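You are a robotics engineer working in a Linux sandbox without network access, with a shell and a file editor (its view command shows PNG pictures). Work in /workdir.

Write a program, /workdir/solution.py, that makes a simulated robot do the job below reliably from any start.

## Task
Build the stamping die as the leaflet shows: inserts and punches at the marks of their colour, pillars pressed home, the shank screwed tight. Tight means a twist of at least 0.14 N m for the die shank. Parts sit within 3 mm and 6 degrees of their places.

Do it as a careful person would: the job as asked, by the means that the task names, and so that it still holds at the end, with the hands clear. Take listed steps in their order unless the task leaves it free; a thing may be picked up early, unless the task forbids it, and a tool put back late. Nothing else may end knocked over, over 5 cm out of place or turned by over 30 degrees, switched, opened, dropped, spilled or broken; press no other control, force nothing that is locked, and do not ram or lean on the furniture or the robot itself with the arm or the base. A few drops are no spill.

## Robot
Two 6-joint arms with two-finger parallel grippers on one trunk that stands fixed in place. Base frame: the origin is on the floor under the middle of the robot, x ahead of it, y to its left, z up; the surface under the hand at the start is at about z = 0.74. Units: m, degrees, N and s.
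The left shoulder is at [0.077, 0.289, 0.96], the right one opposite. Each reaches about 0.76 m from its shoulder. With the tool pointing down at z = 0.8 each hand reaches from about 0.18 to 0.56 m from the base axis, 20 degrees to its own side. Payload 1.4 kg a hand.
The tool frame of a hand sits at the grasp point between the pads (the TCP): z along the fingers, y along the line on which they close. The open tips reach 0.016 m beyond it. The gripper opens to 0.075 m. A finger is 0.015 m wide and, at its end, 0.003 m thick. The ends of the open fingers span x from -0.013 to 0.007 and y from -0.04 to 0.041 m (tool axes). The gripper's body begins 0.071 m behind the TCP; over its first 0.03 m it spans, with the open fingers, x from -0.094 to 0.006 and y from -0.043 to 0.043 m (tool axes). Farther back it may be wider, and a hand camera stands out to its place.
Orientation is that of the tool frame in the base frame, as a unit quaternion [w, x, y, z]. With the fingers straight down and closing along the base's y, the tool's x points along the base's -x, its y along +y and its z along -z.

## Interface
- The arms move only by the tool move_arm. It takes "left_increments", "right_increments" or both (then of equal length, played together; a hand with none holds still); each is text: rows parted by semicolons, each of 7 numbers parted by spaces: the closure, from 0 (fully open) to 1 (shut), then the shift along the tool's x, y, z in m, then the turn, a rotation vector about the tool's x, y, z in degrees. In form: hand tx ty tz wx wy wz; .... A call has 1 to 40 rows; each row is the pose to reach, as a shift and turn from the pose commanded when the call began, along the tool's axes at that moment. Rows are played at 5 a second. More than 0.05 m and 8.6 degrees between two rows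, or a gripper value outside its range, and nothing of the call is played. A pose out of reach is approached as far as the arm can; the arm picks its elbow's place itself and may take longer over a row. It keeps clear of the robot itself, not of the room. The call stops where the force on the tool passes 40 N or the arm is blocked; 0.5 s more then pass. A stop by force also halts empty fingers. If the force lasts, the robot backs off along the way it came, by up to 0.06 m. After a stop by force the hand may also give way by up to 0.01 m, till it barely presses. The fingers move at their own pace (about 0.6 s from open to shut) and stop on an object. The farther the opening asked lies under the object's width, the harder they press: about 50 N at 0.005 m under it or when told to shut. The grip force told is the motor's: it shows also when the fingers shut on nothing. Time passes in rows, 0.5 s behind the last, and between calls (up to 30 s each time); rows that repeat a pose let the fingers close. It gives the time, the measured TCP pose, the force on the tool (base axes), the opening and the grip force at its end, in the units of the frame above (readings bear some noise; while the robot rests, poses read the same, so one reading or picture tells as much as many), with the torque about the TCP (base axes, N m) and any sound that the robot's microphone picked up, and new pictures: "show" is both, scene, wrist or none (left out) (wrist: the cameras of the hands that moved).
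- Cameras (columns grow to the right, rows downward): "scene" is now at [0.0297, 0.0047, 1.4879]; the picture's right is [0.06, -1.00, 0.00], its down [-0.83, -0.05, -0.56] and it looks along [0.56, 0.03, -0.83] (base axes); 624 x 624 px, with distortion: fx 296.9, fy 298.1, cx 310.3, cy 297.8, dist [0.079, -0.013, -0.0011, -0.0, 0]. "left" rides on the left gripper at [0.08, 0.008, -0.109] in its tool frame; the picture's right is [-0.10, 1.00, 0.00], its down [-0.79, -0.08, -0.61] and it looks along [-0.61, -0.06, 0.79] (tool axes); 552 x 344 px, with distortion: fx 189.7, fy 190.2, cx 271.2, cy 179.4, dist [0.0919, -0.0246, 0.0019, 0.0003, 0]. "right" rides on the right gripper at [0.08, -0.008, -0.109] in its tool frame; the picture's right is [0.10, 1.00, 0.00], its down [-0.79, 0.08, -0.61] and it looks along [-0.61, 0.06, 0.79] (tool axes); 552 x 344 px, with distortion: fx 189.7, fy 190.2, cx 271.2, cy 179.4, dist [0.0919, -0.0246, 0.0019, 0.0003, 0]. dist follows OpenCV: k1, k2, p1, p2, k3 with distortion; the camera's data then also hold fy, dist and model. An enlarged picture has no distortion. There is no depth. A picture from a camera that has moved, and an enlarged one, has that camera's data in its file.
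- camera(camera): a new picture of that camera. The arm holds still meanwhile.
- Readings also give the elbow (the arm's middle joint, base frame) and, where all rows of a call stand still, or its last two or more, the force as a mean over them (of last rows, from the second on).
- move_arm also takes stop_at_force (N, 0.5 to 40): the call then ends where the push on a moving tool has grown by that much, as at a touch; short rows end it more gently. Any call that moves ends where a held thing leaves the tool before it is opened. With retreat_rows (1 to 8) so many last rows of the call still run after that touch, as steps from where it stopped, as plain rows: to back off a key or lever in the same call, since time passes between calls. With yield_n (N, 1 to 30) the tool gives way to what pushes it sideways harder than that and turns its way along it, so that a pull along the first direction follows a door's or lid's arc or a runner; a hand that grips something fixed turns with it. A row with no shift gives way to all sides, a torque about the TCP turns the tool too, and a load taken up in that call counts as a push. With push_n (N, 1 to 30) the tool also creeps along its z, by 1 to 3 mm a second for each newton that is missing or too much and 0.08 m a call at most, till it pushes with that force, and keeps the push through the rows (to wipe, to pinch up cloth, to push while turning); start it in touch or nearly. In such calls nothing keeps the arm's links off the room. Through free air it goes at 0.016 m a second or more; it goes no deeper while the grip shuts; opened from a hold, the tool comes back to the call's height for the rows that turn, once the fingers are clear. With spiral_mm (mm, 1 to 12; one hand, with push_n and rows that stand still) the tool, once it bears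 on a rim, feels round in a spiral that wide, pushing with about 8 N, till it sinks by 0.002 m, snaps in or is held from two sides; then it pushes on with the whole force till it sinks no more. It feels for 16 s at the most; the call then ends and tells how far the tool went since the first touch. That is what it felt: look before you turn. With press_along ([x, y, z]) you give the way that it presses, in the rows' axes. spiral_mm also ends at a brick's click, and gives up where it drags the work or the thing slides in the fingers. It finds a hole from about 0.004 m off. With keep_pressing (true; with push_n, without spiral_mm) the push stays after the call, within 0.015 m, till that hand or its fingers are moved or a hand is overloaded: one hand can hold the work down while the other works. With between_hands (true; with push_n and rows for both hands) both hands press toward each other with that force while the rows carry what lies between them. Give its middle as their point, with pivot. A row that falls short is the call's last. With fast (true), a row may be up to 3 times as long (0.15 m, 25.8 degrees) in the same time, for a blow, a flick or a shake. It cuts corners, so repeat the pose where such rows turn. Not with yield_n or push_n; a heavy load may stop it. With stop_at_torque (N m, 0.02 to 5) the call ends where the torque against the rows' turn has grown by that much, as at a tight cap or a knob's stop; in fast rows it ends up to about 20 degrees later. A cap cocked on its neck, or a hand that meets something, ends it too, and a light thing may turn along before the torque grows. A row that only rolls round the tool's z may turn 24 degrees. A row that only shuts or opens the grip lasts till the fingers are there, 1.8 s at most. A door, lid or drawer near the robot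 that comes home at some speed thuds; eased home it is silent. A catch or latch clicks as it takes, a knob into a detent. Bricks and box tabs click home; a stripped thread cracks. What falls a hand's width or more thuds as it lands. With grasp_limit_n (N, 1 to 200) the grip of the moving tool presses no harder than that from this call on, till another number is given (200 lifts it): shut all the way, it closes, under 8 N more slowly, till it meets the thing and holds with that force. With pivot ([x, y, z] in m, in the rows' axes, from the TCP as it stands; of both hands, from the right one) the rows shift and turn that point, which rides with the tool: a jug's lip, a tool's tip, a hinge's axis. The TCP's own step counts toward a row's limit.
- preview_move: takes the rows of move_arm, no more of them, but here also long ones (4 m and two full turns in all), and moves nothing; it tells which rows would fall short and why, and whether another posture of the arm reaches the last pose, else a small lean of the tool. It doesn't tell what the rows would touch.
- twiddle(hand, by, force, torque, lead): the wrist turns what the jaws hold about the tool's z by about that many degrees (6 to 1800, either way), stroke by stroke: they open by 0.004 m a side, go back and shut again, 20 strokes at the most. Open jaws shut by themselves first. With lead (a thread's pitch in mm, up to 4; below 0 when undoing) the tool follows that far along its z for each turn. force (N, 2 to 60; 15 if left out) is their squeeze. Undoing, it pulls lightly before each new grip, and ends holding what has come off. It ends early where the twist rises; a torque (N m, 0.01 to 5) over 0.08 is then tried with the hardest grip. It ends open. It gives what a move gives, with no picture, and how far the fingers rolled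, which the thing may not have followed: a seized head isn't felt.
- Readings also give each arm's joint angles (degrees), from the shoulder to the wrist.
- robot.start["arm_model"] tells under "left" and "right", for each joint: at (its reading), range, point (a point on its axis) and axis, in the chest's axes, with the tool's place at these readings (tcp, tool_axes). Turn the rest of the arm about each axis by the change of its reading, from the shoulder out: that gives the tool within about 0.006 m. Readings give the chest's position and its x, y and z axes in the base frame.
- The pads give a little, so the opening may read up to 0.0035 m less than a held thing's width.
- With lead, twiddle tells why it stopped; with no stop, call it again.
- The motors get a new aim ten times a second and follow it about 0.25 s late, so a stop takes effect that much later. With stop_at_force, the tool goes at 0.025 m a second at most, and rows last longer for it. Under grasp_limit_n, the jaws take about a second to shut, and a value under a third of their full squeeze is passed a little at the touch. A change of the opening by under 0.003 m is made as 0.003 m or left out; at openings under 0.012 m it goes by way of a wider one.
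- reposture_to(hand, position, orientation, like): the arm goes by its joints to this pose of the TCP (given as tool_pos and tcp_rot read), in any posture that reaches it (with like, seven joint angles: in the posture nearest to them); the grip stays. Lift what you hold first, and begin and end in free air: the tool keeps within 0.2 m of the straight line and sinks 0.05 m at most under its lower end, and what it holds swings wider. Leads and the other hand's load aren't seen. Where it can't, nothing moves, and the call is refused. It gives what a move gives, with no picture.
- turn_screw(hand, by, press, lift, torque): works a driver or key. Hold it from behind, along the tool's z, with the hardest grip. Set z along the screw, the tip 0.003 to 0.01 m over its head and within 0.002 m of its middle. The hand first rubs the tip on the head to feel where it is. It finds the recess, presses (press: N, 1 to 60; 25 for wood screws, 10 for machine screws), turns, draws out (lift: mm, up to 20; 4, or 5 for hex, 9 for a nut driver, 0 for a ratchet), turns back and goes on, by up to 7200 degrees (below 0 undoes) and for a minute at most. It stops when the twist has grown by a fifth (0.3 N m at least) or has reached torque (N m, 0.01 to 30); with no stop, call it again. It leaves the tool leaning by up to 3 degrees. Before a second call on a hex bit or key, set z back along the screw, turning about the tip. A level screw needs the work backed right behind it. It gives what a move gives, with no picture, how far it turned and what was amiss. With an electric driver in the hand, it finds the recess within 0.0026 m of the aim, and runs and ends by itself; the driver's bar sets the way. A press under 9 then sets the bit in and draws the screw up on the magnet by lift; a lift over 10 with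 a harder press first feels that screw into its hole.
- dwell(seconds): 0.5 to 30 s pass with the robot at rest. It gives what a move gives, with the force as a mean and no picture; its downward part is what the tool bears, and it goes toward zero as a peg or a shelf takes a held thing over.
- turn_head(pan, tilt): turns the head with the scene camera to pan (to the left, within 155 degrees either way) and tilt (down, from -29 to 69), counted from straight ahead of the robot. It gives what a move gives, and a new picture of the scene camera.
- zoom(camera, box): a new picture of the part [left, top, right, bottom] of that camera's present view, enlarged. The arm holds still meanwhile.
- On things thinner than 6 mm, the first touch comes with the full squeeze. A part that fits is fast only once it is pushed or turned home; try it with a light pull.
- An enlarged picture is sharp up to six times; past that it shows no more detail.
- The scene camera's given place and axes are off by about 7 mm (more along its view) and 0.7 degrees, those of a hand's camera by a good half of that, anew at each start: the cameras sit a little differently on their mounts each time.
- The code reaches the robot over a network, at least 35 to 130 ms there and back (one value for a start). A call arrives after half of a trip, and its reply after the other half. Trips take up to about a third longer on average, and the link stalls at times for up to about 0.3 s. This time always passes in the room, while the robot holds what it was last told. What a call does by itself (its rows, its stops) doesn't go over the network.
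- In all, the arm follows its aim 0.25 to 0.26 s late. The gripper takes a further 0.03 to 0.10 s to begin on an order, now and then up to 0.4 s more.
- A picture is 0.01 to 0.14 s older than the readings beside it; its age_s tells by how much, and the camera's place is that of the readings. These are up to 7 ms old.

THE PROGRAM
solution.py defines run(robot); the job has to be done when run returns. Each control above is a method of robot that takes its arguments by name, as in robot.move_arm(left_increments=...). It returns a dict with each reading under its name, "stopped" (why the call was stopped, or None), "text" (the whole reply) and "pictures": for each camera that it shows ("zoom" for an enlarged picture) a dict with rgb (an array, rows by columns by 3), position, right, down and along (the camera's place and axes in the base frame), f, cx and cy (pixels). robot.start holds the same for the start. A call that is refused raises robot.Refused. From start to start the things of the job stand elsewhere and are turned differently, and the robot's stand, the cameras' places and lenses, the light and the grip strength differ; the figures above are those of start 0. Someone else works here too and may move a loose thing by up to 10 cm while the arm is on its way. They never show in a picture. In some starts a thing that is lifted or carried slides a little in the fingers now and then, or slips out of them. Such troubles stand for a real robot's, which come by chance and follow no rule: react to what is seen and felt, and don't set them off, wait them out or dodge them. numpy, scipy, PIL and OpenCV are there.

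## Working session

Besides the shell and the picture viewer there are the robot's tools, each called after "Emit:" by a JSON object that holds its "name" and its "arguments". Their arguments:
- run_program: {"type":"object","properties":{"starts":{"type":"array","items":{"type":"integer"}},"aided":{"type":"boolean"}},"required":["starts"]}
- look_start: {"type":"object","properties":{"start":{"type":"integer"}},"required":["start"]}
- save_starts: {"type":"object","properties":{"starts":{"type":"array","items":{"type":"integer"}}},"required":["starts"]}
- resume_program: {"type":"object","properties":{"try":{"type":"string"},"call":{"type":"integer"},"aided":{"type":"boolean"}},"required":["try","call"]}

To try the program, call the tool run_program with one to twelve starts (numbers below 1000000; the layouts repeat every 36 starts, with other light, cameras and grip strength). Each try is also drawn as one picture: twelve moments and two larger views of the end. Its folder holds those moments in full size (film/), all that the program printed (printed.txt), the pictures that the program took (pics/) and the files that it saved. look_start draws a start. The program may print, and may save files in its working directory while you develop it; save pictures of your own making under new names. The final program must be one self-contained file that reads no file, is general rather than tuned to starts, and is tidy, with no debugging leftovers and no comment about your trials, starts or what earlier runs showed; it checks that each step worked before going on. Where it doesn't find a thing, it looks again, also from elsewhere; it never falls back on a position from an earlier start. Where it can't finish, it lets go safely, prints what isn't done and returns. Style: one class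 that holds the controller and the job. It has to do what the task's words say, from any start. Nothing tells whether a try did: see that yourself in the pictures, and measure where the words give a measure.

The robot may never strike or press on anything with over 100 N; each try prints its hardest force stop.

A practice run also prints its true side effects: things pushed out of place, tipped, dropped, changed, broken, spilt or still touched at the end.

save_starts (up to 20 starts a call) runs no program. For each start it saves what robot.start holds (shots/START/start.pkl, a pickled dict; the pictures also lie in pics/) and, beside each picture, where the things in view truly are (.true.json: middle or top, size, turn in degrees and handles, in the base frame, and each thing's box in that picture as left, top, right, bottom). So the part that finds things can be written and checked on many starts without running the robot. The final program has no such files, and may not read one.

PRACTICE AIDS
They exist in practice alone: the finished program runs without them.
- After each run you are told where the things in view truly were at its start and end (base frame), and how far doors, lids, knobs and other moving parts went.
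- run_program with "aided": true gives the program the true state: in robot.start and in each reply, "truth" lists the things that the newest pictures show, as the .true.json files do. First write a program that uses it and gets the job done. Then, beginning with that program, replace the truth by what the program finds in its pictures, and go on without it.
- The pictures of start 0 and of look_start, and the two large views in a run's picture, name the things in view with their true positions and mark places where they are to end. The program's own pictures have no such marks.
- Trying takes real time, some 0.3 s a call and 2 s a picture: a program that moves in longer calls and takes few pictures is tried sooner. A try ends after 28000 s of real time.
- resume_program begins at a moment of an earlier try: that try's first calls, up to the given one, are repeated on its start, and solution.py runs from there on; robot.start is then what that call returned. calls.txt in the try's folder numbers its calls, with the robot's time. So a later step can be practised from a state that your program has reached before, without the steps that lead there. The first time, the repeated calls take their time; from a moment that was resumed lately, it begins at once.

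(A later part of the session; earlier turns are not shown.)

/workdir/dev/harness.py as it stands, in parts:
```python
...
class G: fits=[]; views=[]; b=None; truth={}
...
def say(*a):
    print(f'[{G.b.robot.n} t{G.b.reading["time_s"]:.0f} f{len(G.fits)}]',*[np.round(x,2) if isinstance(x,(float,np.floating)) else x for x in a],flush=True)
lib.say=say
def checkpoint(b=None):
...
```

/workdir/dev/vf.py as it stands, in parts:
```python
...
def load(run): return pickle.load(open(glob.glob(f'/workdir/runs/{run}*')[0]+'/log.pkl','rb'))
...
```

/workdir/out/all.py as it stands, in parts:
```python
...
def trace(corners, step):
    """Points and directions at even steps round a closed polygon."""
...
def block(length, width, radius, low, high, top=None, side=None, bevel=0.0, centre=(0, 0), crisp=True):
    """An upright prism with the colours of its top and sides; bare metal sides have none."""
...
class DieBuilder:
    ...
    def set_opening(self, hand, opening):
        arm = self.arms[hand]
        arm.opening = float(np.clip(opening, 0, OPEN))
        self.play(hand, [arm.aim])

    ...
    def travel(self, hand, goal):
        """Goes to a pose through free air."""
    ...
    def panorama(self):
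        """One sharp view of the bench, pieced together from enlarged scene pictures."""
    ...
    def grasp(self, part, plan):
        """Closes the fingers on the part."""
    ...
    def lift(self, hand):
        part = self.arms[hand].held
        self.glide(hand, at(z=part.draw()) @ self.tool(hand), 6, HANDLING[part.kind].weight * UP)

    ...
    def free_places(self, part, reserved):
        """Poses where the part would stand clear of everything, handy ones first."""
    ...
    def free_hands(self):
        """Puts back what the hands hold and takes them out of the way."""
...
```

```bash
cd /workdir; f(){ sed 's/np.float64//g; s/  */ /g' runs/$1/trace.txt | awk -F'[[ ]' -v a=$2 -v b=$3 '($2>=a&&$2<=b)' | cut -c1-${4:-200}; }; f 034_start2 83 100; f 034_start17 472 479; f 034_start11 660 712 | grep -v "glide"; cat > dev/tf <<'E'
#!/bin/bash
sed 's/np.float64//g; s/  */ /g' /workdir/runs/$1/trace.txt | awk -F'[[ ]' -v a=$2 -v b=$3 '($2>=a&&$2<=b)' | cut -c1-${4:-200}
E
chmod +x dev/tf; cd dev; python vf.py 034_start2 l 252 259
```

```text
[83 t206 f251] see_die [-0.5 1.6 0.2 -0.1 0.3 -0.2] s0.80
[83 t206 f252] inspect red insert [-0.2 -0. -0.6 0. -0.1 -0.1] s0.70
[83 t206 f252] == STEP fit_part 0 True fail 0
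[83 t206 f252] twist_for yellow insert -15
[83 t206 f252] plan yellow insert right cost 0.5 tilt 0 open 43
[83 t206 f252] plan yellow insert right cost 1.71 tilt 35 open 43
[84 t217 f252] travel [-0.9 -1. 0.5] 
[85 t217 f256] find_closely yellow insert [-0.7 -0.4 3.6 0.1 -0. 0.9] [(0.75), (0.75), (0.75), (0.75)]
[86 t220 f256] glide [ 0.2 -0.2 0.2] 50.7
[87 t221 f256] glide [ 0.6 0.9 -0. ] 36.5
[88 t222 f256] grasp yellow insert w 22.2
[89 t224 f256] glide [-0.6 0.3 0.8] 49.2
[90 t228 f256] travel [-0. 1.3 0.3] 
[91 t228 f259] !! see_grip the yellow insert is not seen in the fingers
[92 t230 f259] glide [ 0.5 -0.8 0.5] C 78.8
[93 t231 f259] travel [ 0.3 -0.2 -0.7] 
[94 t233 f259] glide [ 0.1 -0.7 4.7] C 34.6
[95 t234 f259] lean [0. 0. 0.] [269.8 35.7 775.3] [0.2, 0.4, 1.0]
[97 t236 f259] glide [ 0.6 0.5 -0.1] 60.2
[97 t236 f259] put_away right
[98 t238 f259] glide [ 0.6 -0.3 0. ] C 80.2
[100 t248 f259] travel [ 0.6 -0.3 1. ] 
[100 t248 f259] free_hands
[472 t892 f499] see_die [ 0.8 0.4 0.3 -0.3 0.2 -0.1] s0.69
[472 t892 f500] inspect bush [-0.1 -0.2 -0.6 0. 0. -0. ] s0.77
[472 t892 f500] == STEP fit_part 12 True fail 0
[472 t892 f500] twist_for holder None
[475 t906 f500] travel [-0.1 1.8 -3.5] 
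[476 t911 f500] travel [-0.5 -3.2 -0.4] 
[477 t912 f500] glide [1.8 2.9 4.2] C 26.1
[478 t912 f500] TEXT move_arm stops so far: 1 | stopped in row 7 (left hand): the arm was blocked (hand on something outside); the commanded pose is now the measured one
[478 t915 f500] !! play stopped in row 7 (left hand): the arm was blocked (hand on something outside); the commanded pose is now the measured one
[479 t915 f500] TEXT reposture_to stops so far: 1
[479 t916 f500] regain left False
[670 t1208 f523] enter shank right None
[672 t1210 f523] travel [-2.5 -0.4 0.1] 
[673 t1210 f526] see_grip [-0.4 0.1 0.6 0. 0.6 -0. ] s0.59 [-1.5 0.2 -4.2 0.1 1.4 -0. ] s0.57 [-3.5 0.3 -8.2 0.1 4.9 -0. ] s0.50
[673 t1210 f527] see_die [-0.5 3.5 0.7 -0.6 0. 0.1] s0.72
[677 t1215 f527] enter shank right [ 0. -0. 0.]
[679 t1217 f527] lean [-0. -0. -4.] [323.2 18.6 881.4] [0.8, 0.9, 6.3]
[680 t1217 f527] press shank True '' 4.0 [ 1.4 -1.3 4.7] DIAG right [ 0.3 -0.2 5.5] rot [ 0.5 -0.1 -0.1] 0.68
[681 t1219 f527] lean [0. 0. 0.] [323.3 19. 881.9] [-0.8, -1.3, 0.7]
[685 t1222 f528] see_die [ 1.4 0.7 0.3 -1. -0.2 -0.2] s0.67
[685 t1222 f529] inspect shank [ 0.3 0. 5.5 -0. 0.2 0. ] s0.72
[685 t1222 f529] == STEP fit_part 19 True fail 0
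[687 t1233 f529] travel [ 0.8 -0.9 1.5] 
[689 t1243 f529] travel [ 0.2 -1.2 -1.6] 
[691 t1244 f530] see_die [-2.1 2.4 -0.8 0.3 -0.2 -0.1] s0.71
[691 t1244 f531] inspect shank [ 0.1 0.2 5.4 -0.1 0.3 0. ] s0.74
[708 t1266 f531] lean [0. 0. 0.] [328.6 22.7 878.9] [-0.9, 0.7, -0.3]
[709 t1267 f531] turn_shank 113 [ 0. 0.05 0.06 0.01 -0.02 0.07 0.01 -0.02 0.03 0.01 0.01 -0.01 0. ]
252 call 85 right detect yellow insert 1 0.75 [ 2.4   1.73  3.56 -0.11  0.04  1.11]
253 call 85 right detect yellow insert 1 0.75 [-2.06 -1.58  3.55  0.11 -0.03  1.74]
254 call 85 right detect yellow insert 1 0.75 [ 0.02 -0.62  3.54  0.11 -0.03 12.53]
255 call 85 right detect yellow insert 1 0.75 [ 0.66 -0.55  3.56  0.1  -0.02  9.01]
256 call 91 right see_grip yellow insert 1 0.12 [-4.41 -0.72 -3.56  0.01 -0.03 -0.02]
257 call 91 right see_grip yellow insert 1 0.09 [ 0.   -0.71  0.    0.01 -0.    0.06]
258 call 91 right see_grip yellow insert 1 0.1 [-1.51  0.21 -1.17 -0.02 -0.25 -0.01]
```

```bash
cd /workdir/dev; python vf.py 034_start2 252 257; ./tf 034_start2 43 62 | grep -v "glide\|travel"; python - <<'E'
import pickle
L=pickle.load(open('/workdir/runs/034_start2/log.pkl','rb'))['log']
for r in L:
    if 86<=r['n']<=97 and 'right_opening' in r: print(r['n'],r['right_tool_pos'],r['right_opening'],r['right_gripper_force'])
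E
```

```text
[43 t124 f192] overlook ['spring', 'yellow insert'] ['pillar', 'pillar', 'red punch', 'yellow punch', 'blue punch', 'grey punch', 'shank']
[43 t124 f192] read_marks 1.0 {'red': -39, 'yellow': -13, 'blue': 13, 'grey': 39}
[48 t144 f204] seek [] 12
[48 t144 f204] == STEP survey True fail 0
[48 t144 f204] shoe_way [387. -93.] [340. -40.] 0.97 []
[48 t144 f204] plan shoe right cost 0.01 tilt 0 open 50
[50 t147 f206] find_closely shoe [ 0.5 -0.6 -0.8 -0.1 0. -0.1] [(0.67), (0.79)]
[53 t152 f206] grasp shoe w 33.1
[54 t153 f206] lean [-3.32 3.74 6. ] [383.6 -91.1 770.4] [5.7, -2.9, -3.9]
[56 t157 f206] lean [0. 0. 0.] [345. -44.9 769.5] [-0.4, -1.9, -0.4]
86 [0.1867, -0.1873, 0.7883] 0.0535 0.0
87 [0.1772, -0.1859, 0.7741] 0.0535 0.0
88 [0.1762, -0.1857, 0.7741] 0.0222 53.3
89 [0.1755, -0.1854, 0.7869] 0.0222 53.0
90 [0.281, 0.0458, 0.8034] 0.0222 52.4
92 [0.2936, 0.0371, 0.8236] 0.0222 52.7
93 [0.2813, 0.0443, 0.8023] 0.0222 52.6
94 [0.2811, 0.0441, 0.7796] 0.0222 53.2
95 [0.2809, 0.0441, 0.7803] 0.0222 53.2
96 [0.2808, 0.0438, 0.7794] 0.0291 0.1
97 [0.2815, 0.0443, 0.8052] 0.0291 0.1
```

View /workdir/out/m.png

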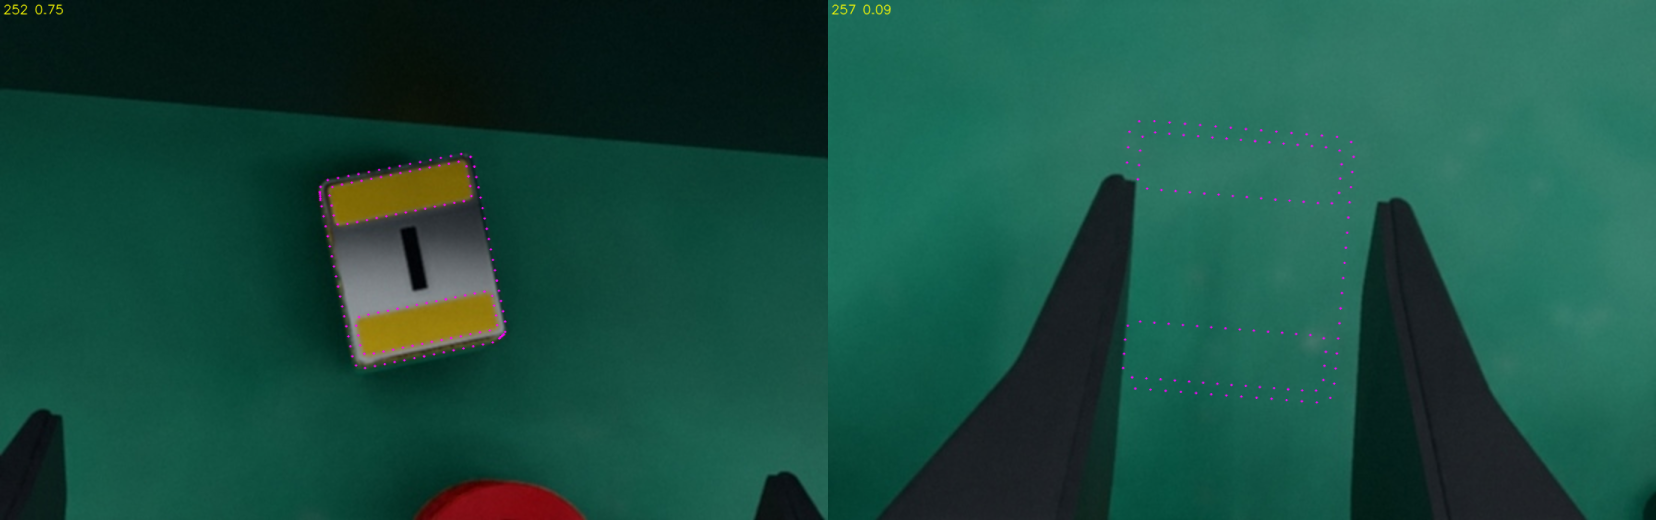

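```bash
cd /workdir
grep -h "press pillar" runs/034*/trace.txt | sed 's/  */ /g' | cut -d' ' -f6-9 | sort | uniq -c; grep "STEP bring_shoe" runs/034_start6/trace.txt runs/034_start12/trace.txt; cat > dev/cfg.py <<'E'
STATE='034_start6/state_NN.pkl'
def main(b):
    import pickle
    G.diag=False
    spots=[]
    for kind,h in (('red insert',70),('yellow insert',90),('spring',60),('bush',80),('guide',60),('pillar',50),('red punch',60),('shank',60),('blue insert',110),('bush',60)):
        part=next(p for p in b.parts if p.kind==kind and p.pose is not None and not hasattr(p,'dropped')); part.dropped=1
        res=[(block(110,110,50,0,30),at(*s,TABLE)) for s in spots]
        plan=None
        for target in itertools.islice(b.free_places(part,res),100):
            plan=b.plan(part,target)
            if plan: break
        if not plan: say('no plan',kind); continue
        hand=plan.hand; arm=b.arms[hand]
        try:
            b.grasp(part,plan); b.lift(hand)
            b.travel(hand,at(z=h)@target@plan.turn@inv(arm.grip)@at(pitch=-25))
            b.set_opening(hand,75); arm.held=None; arm.force=np.zeros(3); part.pose=at(*target[:2,3],TABLE); part.state='loose'
            spots.append(target[:2,3]); say(kind,target[:2,3],b.heard)
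        except Trouble as e: say(kind,e); b.free_hands()
    b.use(None); v=b.panorama(); cv2.imwrite('pano.png',v.rgb[:,:,::-1]); pickle.dump(spots,open('spots.pkl','wb'))
E
n=$(grep "STEP bring_shoe" runs/034_start6/trace.txt | sed 's/\[\([0-9]*\).*/\1/'); sed -i "s/state_NN/state_$n/" dev/cfg.py; sed -i 's/^lib.say=say/lib.say=say; lib.G=G/' dev/harness.py; echo $n
```

```text
      6 True 'snap' 18.0 [
      1 True 'snap' 18.0 [-0.1
      1 True 'snap' 18.0 [-1.1
      1 True 'snap' 18.0 [-1.5
      1 True 'snap' 18.0 [-1.6
      1 True 'snap' 18.0 [-4.7
      1 True 'snap' 18.0 [-4.9
runs/034_start6/trace.txt:[102 t248 f234] == STEP bring_shoe True fail 0
runs/034_start12/trace.txt:[87 t230 f267] == STEP bring_shoe True fail 0
102
```

```bash
cd /workdir; cat dev/cfg.py; cat dev/harness.py; wc -l src/*.py; cat src/a_geometry.py src/b_shapes.py
```

```text
STATE='034_start6/state_102.pkl'
def main(b):
    import pickle
    G.diag=False
    spots=[]
    for kind,h in (('red insert',70),('yellow insert',90),('spring',60),('bush',80),('guide',60),('pillar',50),('red punch',60),('shank',60),('blue insert',110),('bush',60)):
        part=next(p for p in b.parts if p.kind==kind and p.pose is not None and not hasattr(p,'dropped')); part.dropped=1
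        res=[(block(110,110,50,0,30),at(*s,TABLE)) for s in spots]
        plan=None
        for target in itertools.islice(b.free_places(part,res),100):
            plan=b.plan(part,target)
            if plan: break
        if not plan: say('no plan',kind); continue
        hand=plan.hand; arm=b.arms[hand]
        try:
            b.grasp(part,plan); b.lift(hand)
            b.travel(hand,at(z=h)@target@plan.turn@inv(arm.grip)@at(pitch=-25))
            b.set_opening(hand,75); arm.held=None; arm.force=np.zeros(3); part.pose=at(*target[:2,3],TABLE); part.state='loose'
            spots.append(target[:2,3]); say(kind,target[:2,3],b.heard)
        except Trouble as e: say(kind,e); b.free_hands()
    b.use(None); v=b.panorama(); cv2.imwrite('pano.png',v.rgb[:,:,::-1]); pickle.dump(spots,open('spots.pkl','wb'))
"""dev wrapper: logs replies and fits, pickles the state at checkpoints, resumes from one."""
import sys,os,pickle,time,traceback,importlib
sys.path.insert(0,'/workdir/dev')
import lib
from lib import *
class Spy:
    def __init__(s,robot,n=0): s._r=robot; s.start=robot.start; s.Refused=robot.Refused; s.n=n; s.log=[]
    def __getattr__(s,name):
        f=getattr(s._r,name)
        def call(**k):
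            s.n+=1; r=f(**k)
            d={a:b for a,b in r.items() if a not in('pictures','truth')}; d.update(n=s.n,call=name,args=k,aims={h:a.aim.copy() for h,a in G.b.arms.items()})
            s.log.append(d)
            if r.get('truth'):
                for t in (r['truth']['things'] if isinstance(r['truth'],dict) else r['truth']): G.truth.setdefault(t['name'],[]); G.truth[t['name']]=[u for u in G.truth[t['name']] if u['n']==s.n]+[dict(t,n=s.n)]
            X=[l for l in r['text'].split('\n') if not l.startswith(('left_','right_','time','chest','head','left joints','right joints'))]
            if X and name not in('zoom','turn_head'): tr('TEXT',name,' | '.join(X)[:400])
            return r
        return call
class G: fits=[]; views=[]; b=None; truth={}
_align=lib.align
def align(view,bodies,others,pivot,spread):
    r=_align(view,bodies,others,pivot,spread)
    if not hasattr(view,'no'):
        view.no=len(G.views); G.views.append(dict(jpg=cv2.imencode('.jpg',view.rgb[:,:,::-1],[1,97])[1],focal=view.focal,centre=view.centre,camera=view.camera,source=view.source,call=G.b.robot.n))
    G.fits.append(dict(view=view.no,pose=view.pose.copy(),bodies=bodies,others=others,pivot=pivot,spread=spread,move=r.move,support=r.support,by=sys._getframe(1).f_code.co_name))
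    return r
lib.align=align
def say(*a):
    print(f'[{G.b.robot.n} t{G.b.reading["time_s"]:.0f} f{len(G.fits)}]',*[np.round(x,2) if isinstance(x,(float,np.floating)) else x for x in a],flush=True)
lib.say=say; lib.G=G
def checkpoint(b=None):
    b=G.b; pickle.dump({k:v for k,v in vars(b).items() if k!='robot'},open(f'state_{b.robot.n}.pkl','wb'))
lib.checkpoint=checkpoint
def truth(*names):
    sh=G.truth['die shoe'][-1]; S=at(*np.array(sh['centre'][:2])*1000,740,yaw=sh['yaw'])
    for k,T in G.truth.items():
        for t in T:
            if any(n in k for n in names): say('TRUE',k,'n',t['n'],carry(inv(S),[np.array(t['centre'])*1000])[0].round(1),'size',np.array(t['size'])*1000,'z',np.array(t['foot_top_z'])*1000-740,'yaw',t['yaw']-sh['yaw'],'tilt',t['tilt'],{a:b for a,b in t.items() if a not in('name','centre','size','yaw','tilt','foot_top_z','box','n')})
lib.truth=truth
TR=None
def tr(*a):
    TR.write(f'[{G.b.robot.n} t{G.b.reading["time_s"]:.0f} f{len(G.fits)}] '+' '.join(str(np.round(x,2) if isinstance(x,(float,np.floating)) else x) for x in a)+'\n'); TR.flush()
def traced(name,fmt):
    if not hasattr(DieBuilder,name): return
    f=getattr(DieBuilder,name)
    def g(self,*a,**k):
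        n=len(G.fits)
        try: r=f(self,*a,**k)
        except Trouble as e:
            if not hasattr(e,'told'): e.told=1; tr('!!',name,e)
            raise
        try:
            o=fmt(self,r,G.fits[n:],*a,**k)
            if o is not None: tr(name,*o)
        except Exception as e: tr(name,'fmt',repr(e))
        return r
    setattr(DieBuilder,name,g)
def fs(F): return [f"{vector_of(inv(f['pivot'])@f['move']@f['pivot']).round(1)} s{f['support']:.2f}" for f in F]
exec(open('/workdir/dev/trace.py').read())
def run(robot):
    global TR
    TR=open('trace.txt','w')
    cfg={}; exec(open('/workdir/dev/cfg.py').read(),vars(lib),cfg); t0=time.time()
    state=cfg.get('STATE')
    spy=Spy(robot,int(state.split('_')[-1][:-4]) if state else 0)
    if state:
        b=DieBuilder.__new__(DieBuilder); vars(b).update(pickle.load(open('/workdir/runs/'+state,'rb'))); b.robot=spy
    else: b=DieBuilder(spy)
    G.b=b
    try: cfg['main'](b)
    except BaseException: traceback.print_exc(file=sys.stdout)
    finally:
        checkpoint(); pickle.dump(dict(log=spy.log,fits=G.fits,views=G.views),open('log.pkl','wb')); say('real',round(time.time()-t0),'cpu',round(time.process_time()))
  120 src/a_geometry.py
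  188 src/b_shapes.py
  228 src/c_vision.py
  334 src/d_robot.py
  239 src/e_look.py
  280 src/f_handle.py
  217 src/g_job.py
   61 src/h_run.py
 1667 total
"""Builds the stamping die shown on the leaflet. Lengths are in mm, angles in degrees, forces in N."""

import itertools
from types import SimpleNamespace as Record

import cv2
import numpy as np
from scipy.optimize import least_squares, linear_sum_assignment
from scipy.spatial import ConvexHull
from scipy.spatial.transform import Rotation

inv = np.linalg.inv
norm = np.linalg.norm
TABLE = 740.0
UP = np.array([0.0, 0.0, 1.0])


# ---------------------------------------------------------------- poses (4 x 4, or stacks of them)

def motion(vector):
    """The pose made of a shift and a rotation vector."""
    vector = np.asarray(vector, float)
    flat = vector.reshape(-1, 6)
    pose = np.tile(np.eye(4), (len(flat), 1, 1))
    pose[:, :3, :3] = Rotation.from_rotvec(np.radians(flat[:, 3:])).as_matrix()
    pose[:, :3, 3] = flat[:, :3]
    return pose.reshape(vector.shape[:-1] + (4, 4))


def vector_of(pose):
    """The inverse of motion."""
    spin = Rotation.from_matrix(pose[..., :3, :3].reshape(-1, 3, 3)).as_rotvec()
    return np.concatenate([pose[..., :3, 3], np.degrees(spin).reshape(pose.shape[:-2] + (3,))], -1)


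def at(x=0.0, y=0.0, z=0.0, roll=0.0, pitch=0.0, yaw=0.0):
    """A shift and a turn about one of the axes."""
    return motion(np.stack(np.broadcast_arrays(x, y, z, roll, pitch, yaw), -1))


def carry(pose, points):
    return np.asarray(points, float) @ np.swapaxes(pose[..., :3, :3], -1, -2) + pose[..., None, :3, 3]


def heading(pose):
    return np.degrees(np.arctan2(pose[1, 0], pose[0, 0]))


def unit(vectors):
    return vectors / np.maximum(norm(vectors, axis=-1, keepdims=True), 1e-9)


# ---------------------------------------------------------------- arm kinematics

SHOULDERS = {"left": np.array([60.0, 300.0, 960.0]), "right": np.array([60.0, -300.0, 960.0])}
JOINT_LOW = np.array([-140, -84, 24, -84, -80, -113])
JOINT_HIGH = np.array([140, 114, 170, 84, 80, 113])
JOINT_AXES = (2, 1, 1, 1, 0, 2)
LINKS = np.array([[0, 0, 0], [20, 0, 0], [0, 0, 264], [-60, 0, 245], [0, 0, 74], [0, 0, 0], [44, 0, 166.3]])


def frames(hand, joints):
    """The frames of the six joints and, last, of the tool."""
    joints = np.asarray(joints, float)
    chain = [at(*SHOULDERS[hand])]
    for index, axis in enumerate(JOINT_AXES):
        step = np.zeros(joints.shape)
        step[..., :3], step[..., 3 + axis] = LINKS[index], joints[..., index]
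        chain.append(chain[-1] @ motion(step))
    return chain[1:] + [chain[-1] @ at(*LINKS[-1])]


def forward(hand, joints):
    return frames(hand, joints)[-1]


def inverse(hand, pose):
    """Joint angles for tool poses, elbow up; NaN where the arm is too short."""
    across, along = pose[..., :3, 0], pose[..., :3, 2]
    wrist = pose[..., :3, 3] - pose[..., :3, :3] @ LINKS[-1] - SHOULDERS[hand]
    swing = np.arctan2(wrist[..., 1], wrist[..., 0])
    outward = np.stack([np.cos(swing), np.sin(swing), 0 * swing], -1)
    pitch = np.arctan2((along * outward).sum(-1), -along[..., 2])
    radius = np.hypot(wrist[..., 0], wrist[..., 1]) - LINKS[1, 0] - LINKS[4, 2] * np.sin(pitch)
    height = wrist[..., 2] + LINKS[4, 2] * np.cos(pitch)
    upper, fore, span = LINKS[2, 2], norm(LINKS[3]), np.hypot(radius, height)
    with np.errstate(invalid="ignore"):
        lift = np.arctan2(radius, height) - np.arccos((upper**2 + span**2 - fore**2) / (2 * upper * span))
        elbow = np.arccos((span**2 - upper**2 - fore**2) / (2 * upper * fore)) - np.arctan2(*LINKS[3, ::2])
        lean = -np.arcsin((along * np.cross(UP, outward)).sum(-1))
    back = -outward * np.cos(pitch)[..., None] - UP * np.sin(pitch)[..., None]
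    roll = np.arctan2((np.cross(back, across) * along).sum(-1), (back * across).sum(-1))
    return np.degrees(np.stack([swing, lift, elbow, np.pi - pitch - lift - elbow, lean, roll], -1))


def slack(joints):
    """The distance to the nearest joint limit; negative beyond it or out of reach."""
    return np.nan_to_num(np.minimum(joints - JOINT_LOW, JOINT_HIGH - joints).min(-1), nan=-99)


def jacobian(hand, joints):
    """Shift of the tool (mm) and its turn (rad) for each radian of each joint."""
    chain = frames(hand, joints)
    axes = np.stack([frame[..., :3, axis] for frame, axis in zip(chain, JOINT_AXES)], -2)
    arms = np.stack([chain[-1][..., :3, 3] - frame[..., :3, 3] for frame in chain[:-1]], -2)
    return np.concatenate([np.cross(axes, arms), axes], -1)


def pointing(yaw, tilt):
    """Fingers down, closing across the heading yaw, and leaning forward by tilt."""
    return at(yaw=yaw) @ at(pitch=180 - np.asarray(tilt, float))


def backed(poses, heights):
    """Tool poses drawn up by heights: along the fingers if that leads away from the trunk, else straight."""
    way = poses[..., :3, 2] / poses[..., 2:3, 2]
    way = np.where((way[..., :1] > 0) & (poses[..., :1, 3] < 280), way, UP)
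    return at(*np.moveaxis(way * np.asarray(heights, float)[..., None], -1, 0)) @ poses


# ---------------------------------------------------------------- shapes
# A shape has convex solids (to hide things and to collide with), edges (point, direction)
# and spots of known colour (point, normal, colour). Its origin is the middle of its underside.

COLOURS = ("table", "red", "yellow", "blue", "grey", "black", "bronze")


def outline(length, width, radius, z=0.0, centre=(0, 0)):
    """The corners of a rounded rectangle; a circle where the radius is half the width."""
    arc = np.radians(np.linspace(0, 90, 9 if radius > 4.5 else 3))
    quarters = [np.c_[sx * (length / 2 - radius) + radius * np.cos(arc + k * np.pi / 2),
                      sy * (width / 2 - radius) + radius * np.sin(arc + k * np.pi / 2), 0 * arc]
                for k, (sx, sy) in enumerate([(1, 1), (-1, 1), (-1, -1), (1, -1)])]
    return np.vstack(quarters) + [*centre, z]


def trace(corners, step):
    """Points and directions at even steps round a closed polygon."""
    sides = np.roll(corners, -1, 0) - corners
    ends = np.cumsum(norm(sides, axis=1))
    count = max(int(ends[-1] / step), 8)
    way = (np.arange(count) + 0.5) * ends[-1] / count
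    side = np.searchsorted(ends, way)
    directions = unit(sides[side])
    return np.c_[corners[side] + sides[side] - directions * (ends[side] - way)[:, None], directions]


def solid(corners, crisp=True):
    """A convex body; its silhouette is a usable edge if it is crisp."""
    planes = np.unique(ConvexHull(corners).equations.round(3), axis=0)
    if len(planes) > 18:
        angles = np.arange(16) * np.pi / 8
        normals = np.vstack([np.c_[np.cos(angles), np.sin(angles), 0 * angles], UP, -UP])
        planes = np.c_[normals, -(corners @ normals.T).max(0)]
    return Record(solids=[Record(corners=corners, planes=planes, crisp=crisp)])


def rim(length, width, radius, z, centre=(0, 0)):
    return Record(edges=[trace(outline(length, width, radius, z, centre), 1.0 + length / 60)])


def spots(colour, length, width, radius, z, centre=(0, 0), facing=0):
    """A ring of spots on a level face, or on one that faces outward (1) or inward (-1)."""
    ring = trace(outline(length, width, radius, z, centre), (length + width) / 12 + 1)
    normals = facing * np.cross(ring[:, 3:], UP) if facing else np.tile(UP, (len(ring), 1))
    return Record(spots=[np.c_[ring[:, :3], normals, np.full(len(ring), COLOURS.index(colour))]])


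def join(*pieces):
    return Record(**{key: [item for piece in pieces for item in getattr(piece, key, [])]
                     for key in ("solids", "edges", "spots")})


def block(length, width, radius, low, high, top=None, side=None, bevel=0.0, centre=(0, 0), crisp=True):
    """An upright prism with the colours of its top and sides; bare metal sides have none."""
    face = (length - 2 * bevel, width - 2 * bevel, max(radius - bevel, 0))
    corners = [outline(*face, high, centre)] + [outline(length, width, radius, z, centre) for z in (low, high - bevel)]
    inset = min(width / 10, 2.5)
    pieces = [solid(np.vstack(corners), crisp)]
    if top:
        pieces.append(spots(top, face[0] - 2 * inset, face[1] - 2 * inset, max(face[2] - inset, 0), high, centre))
    if side:
        pieces += [spots(side, length, width, radius, low + (high - low) * share, centre, 1) for share in (0.25, 0.75)]
    return join(*pieces)


def patch(colour, length, width, z, centre):
    return join(rim(length, width, 0.8, z, centre), spots(colour, length * 0.7, width * 0.4, 0, z, centre))


def halo(length, width, radius, high, gap=3.0):
    """The table that shows round a thing: beyond its top and before its foot."""
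    ring = (length + 2 * gap, width + 2 * gap, radius + gap)
    return join(spots("table", *ring, high, facing=-1), spots("table", *ring, 0, facing=1))


STATIONS = (-39, -13, 13, 39)
MARKS = ("red", "yellow", "blue", "grey")
MARK_ROW = -37.1
POSTS = (-66, 66)
SLOTS = (-22.1, 22.1)
RACK_PLACES = (-126, -84, -42, 0, 42, 84, 126)
FINGER = np.array([(15, -6.7, 2.7), (-12.2, -26.3, 7.5), (-40, -46, 19), (-68, -66, 25)])  # z, back edge, thickness


def plate(colour, thickness, mouth, openings, side=None):
    return join(block(166, 56, 4, 0, thickness, colour, side, crisp=bool(side)), rim(165.4, 55.4, 4, thickness),
                *[rim(mouth, mouth, mouth / 2, thickness, (x, 0)) for x in POSTS], *openings, halo(166, 56, 4, thickness))


def insert(colour):
    return join(block(21, 25, 1.2, 0, 17, crisp=False), block(21.3, 25.3, 1.2, 17, 25, side=colour, bevel=0.7),
                *[patch(colour, 19, 5.3, 25, (0, y)) for y in (-8.9, 8.9)], halo(21, 25, 1.2, 25))


def punch(colour):
    return join(block(9, 13, 1, 0, 55, crisp=False), block(15.1, 19.1, 1, 55, 67, colour, colour, bevel=0.3),
                rim(14.6, 18.6, 1, 67))


def fingers(opening):
    """Both fingers in the tool's frame, each a thin tip on a thick root, with their outlines."""
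    pieces = []
    for side in (-1, 1):
        def corner(level, back, outer):
            z, rear, thickness = FINGER[level]
            return [rear if back else 6, side * (opening / 2 + outer * thickness), z]

        for levels in ((0, 1), (1, 2, 3)):
            pieces.append(solid(np.array([corner(*key) for key in itertools.product(levels, (0, 1), (0, 1))]), False))
        line = [corner(*key) for key in ((1, 1, 0), (0, 1, 0), (0, 0, 0), (0, 0, 1), (1, 0, 1), (2, 0, 1))]
        pieces.append(Record(edges=[trace(np.array(line + line[-2:0:-1]), 2.0)]))
    return join(*pieces)


def wedge(half_width, *profile):
    return solid(np.array([(x, y, z) for x, z in profile for y in (-half_width, half_width)], float))


def leaflet():
    """A board that leans back from its lower edge, with the prop behind it."""
    board = at(pitch=-60)
    corners = np.vstack([carry(board, outline(305, 428, 0, 0, (152.5, 0))), outline(170, 428, 0, 0, (85, 0))])
    paper = carry(board, trace(outline(60, 420, 0, 0, (34, 0)), 20)[:, :3])
    table = [(-6, y, 0) for y in range(-200, 201, 20)] + [(x, y, 0) for x in range(0, 40, 5) for y in (-222, 222)]
    marks = [np.c_[points, np.tile([*UP, COLOURS.index(colour)], (len(points), 1))]
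             for points, colour in ((paper, "grey"), (table, "table"))]
    return join(solid(corners), Record(spots=marks))


def skin(shape, step):
    """Points all over the surfaces of a shape's solids, about a step apart."""
    points = []
    for piece in shape.solids:
        for triangle in piece.corners[ConvexHull(piece.corners).simplices]:
            count = int(np.ptp(triangle, axis=0).max() / step) + 1
            shares = [(i, j, count - i - j) for i in range(count + 1) for j in range(count + 1 - i)]
            points.append(np.array(shares) / count @ triangle)
    points = np.vstack(points)
    return points[np.unique(np.round(points / (0.7 * step)), axis=0, return_index=True)[1]]


def clearance(points, bodies, enough=25.0):
    """The smallest gap between the points and the bodies, up to enough."""
    points = points.reshape(-1, 3)
    gap = enough
    for shape, pose in bodies:
        corners = carry(pose, np.vstack([piece.corners for piece in shape.solids]))
        near = points[points[:, 2] < corners[:, 2].max() + enough]
        near = carry(inv(pose), near[((near > corners.min(0) - enough) & (near < corners.max(0) + enough)).all(1)])
        for piece in shape.solids:
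            gap = (near @ piece.planes[:, :3].T + piece.planes[:, 3]).max(1).min(initial=gap)
    return gap


PUNCH_SLOTS = [rim(11.3, 15.3, 1.2, 10, (x, 0)) for x in STATIONS]
SHAPES = {
    "shoe": join(block(196, 92, 4, 0, 24, "grey", crisp=False), rim(195.3, 91.2, 4, 24), halo(196, 92, 4, 24),
                 *[rim(23, 27.2, 2, 24, (x, 0)) for x in STATIONS],
                 *[rim(102.2, 12.3, 2, 24, (0, y)) for y in SLOTS],
                 *[rim(15.8, 15.8, 7.9, 24, (x, 0)) for x in POSTS],
                 *[rim(15.8, 8.9, 0.8, 24, (x, MARK_ROW)) for x in STATIONS]),
    "rack": join(block(294, 30, 1.5, 4, 32, "grey", "grey", bevel=0.5), block(294, 46, 2, 0, 4), halo(294, 46, 2, 4)),
    "leaflet": leaflet(),
    "guide": join(block(100, 10, 0.5, 0, 28, "black", "black"), rim(99.6, 9.6, 0.5, 28), halo(100, 10, 0, 28)),
    "pillar": join(block(14, 14, 7, 0, 116, bevel=2), rim(10, 10, 5, 116)),
    "stripper": plate("grey", 10, 17, PUNCH_SLOTS),
    "holder": plate("black", 10, 23.5, PUNCH_SLOTS, "black"),
    "top plate": plate("blue", 14, 17, [rim(12.8, 12.8, 6.4, 14)], "blue"),
    "spring": join(block(25.5, 25.5, 12.75, 0, 32, "red", "red"), rim(15.2, 15.2, 7.6, 32), halo(26, 26, 13, 32)),
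    "bush": join(block(28, 28, 14, 0, 3.5, "bronze"), block(21, 21, 10.5, 3.5, 22, "bronze", bevel=1.2),
                 rim(15.4, 15.4, 7.7, 22), rim(28, 28, 14, 3.5), halo(28, 28, 14, 3.5)),
    "shank": join(block(10, 10, 5, 0, 11, crisp=False), block(27.5, 27.5, 13.75, 11, 26, side="black"),
                  block(20, 20, 10, 26, 48, bevel=1.5), rim(17, 17, 8.5, 48)),
    **{colour + " insert": insert(colour) for colour in MARKS},
    **{colour + " punch": punch(colour) for colour in MARKS},
}
PALM = join(block(100, 92, 10, -130, -69, centre=(-44, 0)), block(76, 76, 38, -205, -130, centre=(-44, 0)),
            wedge(22, (66, -96), (98, -109), (98, -122), (75, -145), (6, -140), (6, -112)))
PALM_SKIN = skin(PALM, 12)
CROSSBAR = block(244, 880, 5, 805, 852, centre=(42, 0)), at()
# The robot refuses poses in which this hull of the hand enters this hull of the trunk.
HULL = skin(join(solid(np.array([(x, side * y, z) for z, y, back in ((13, 38, -6), (-12, 42, -26), (-48, 58, -52))
                                 for x in (2, back) for side in (-1, 1)], float)),
                 block(86, 116, 1, -110, -48, centre=(-41, 0)), block(66, 66, 33, -205, -110, centre=(-44, 0)),
                 wedge(4, (70, -105), (90, -110), (71, -142), (20, -115))), 12)
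TRUNK = join(wedge(445, (-80, 785), (165, 785), (171, 791), (171, 860), (165, 866), (-80, 866)),
             *[block(160, 160, 80, 869, 1015, centre=shoulder[:2]) for shoulder in SHOULDERS.values()]), at()
```

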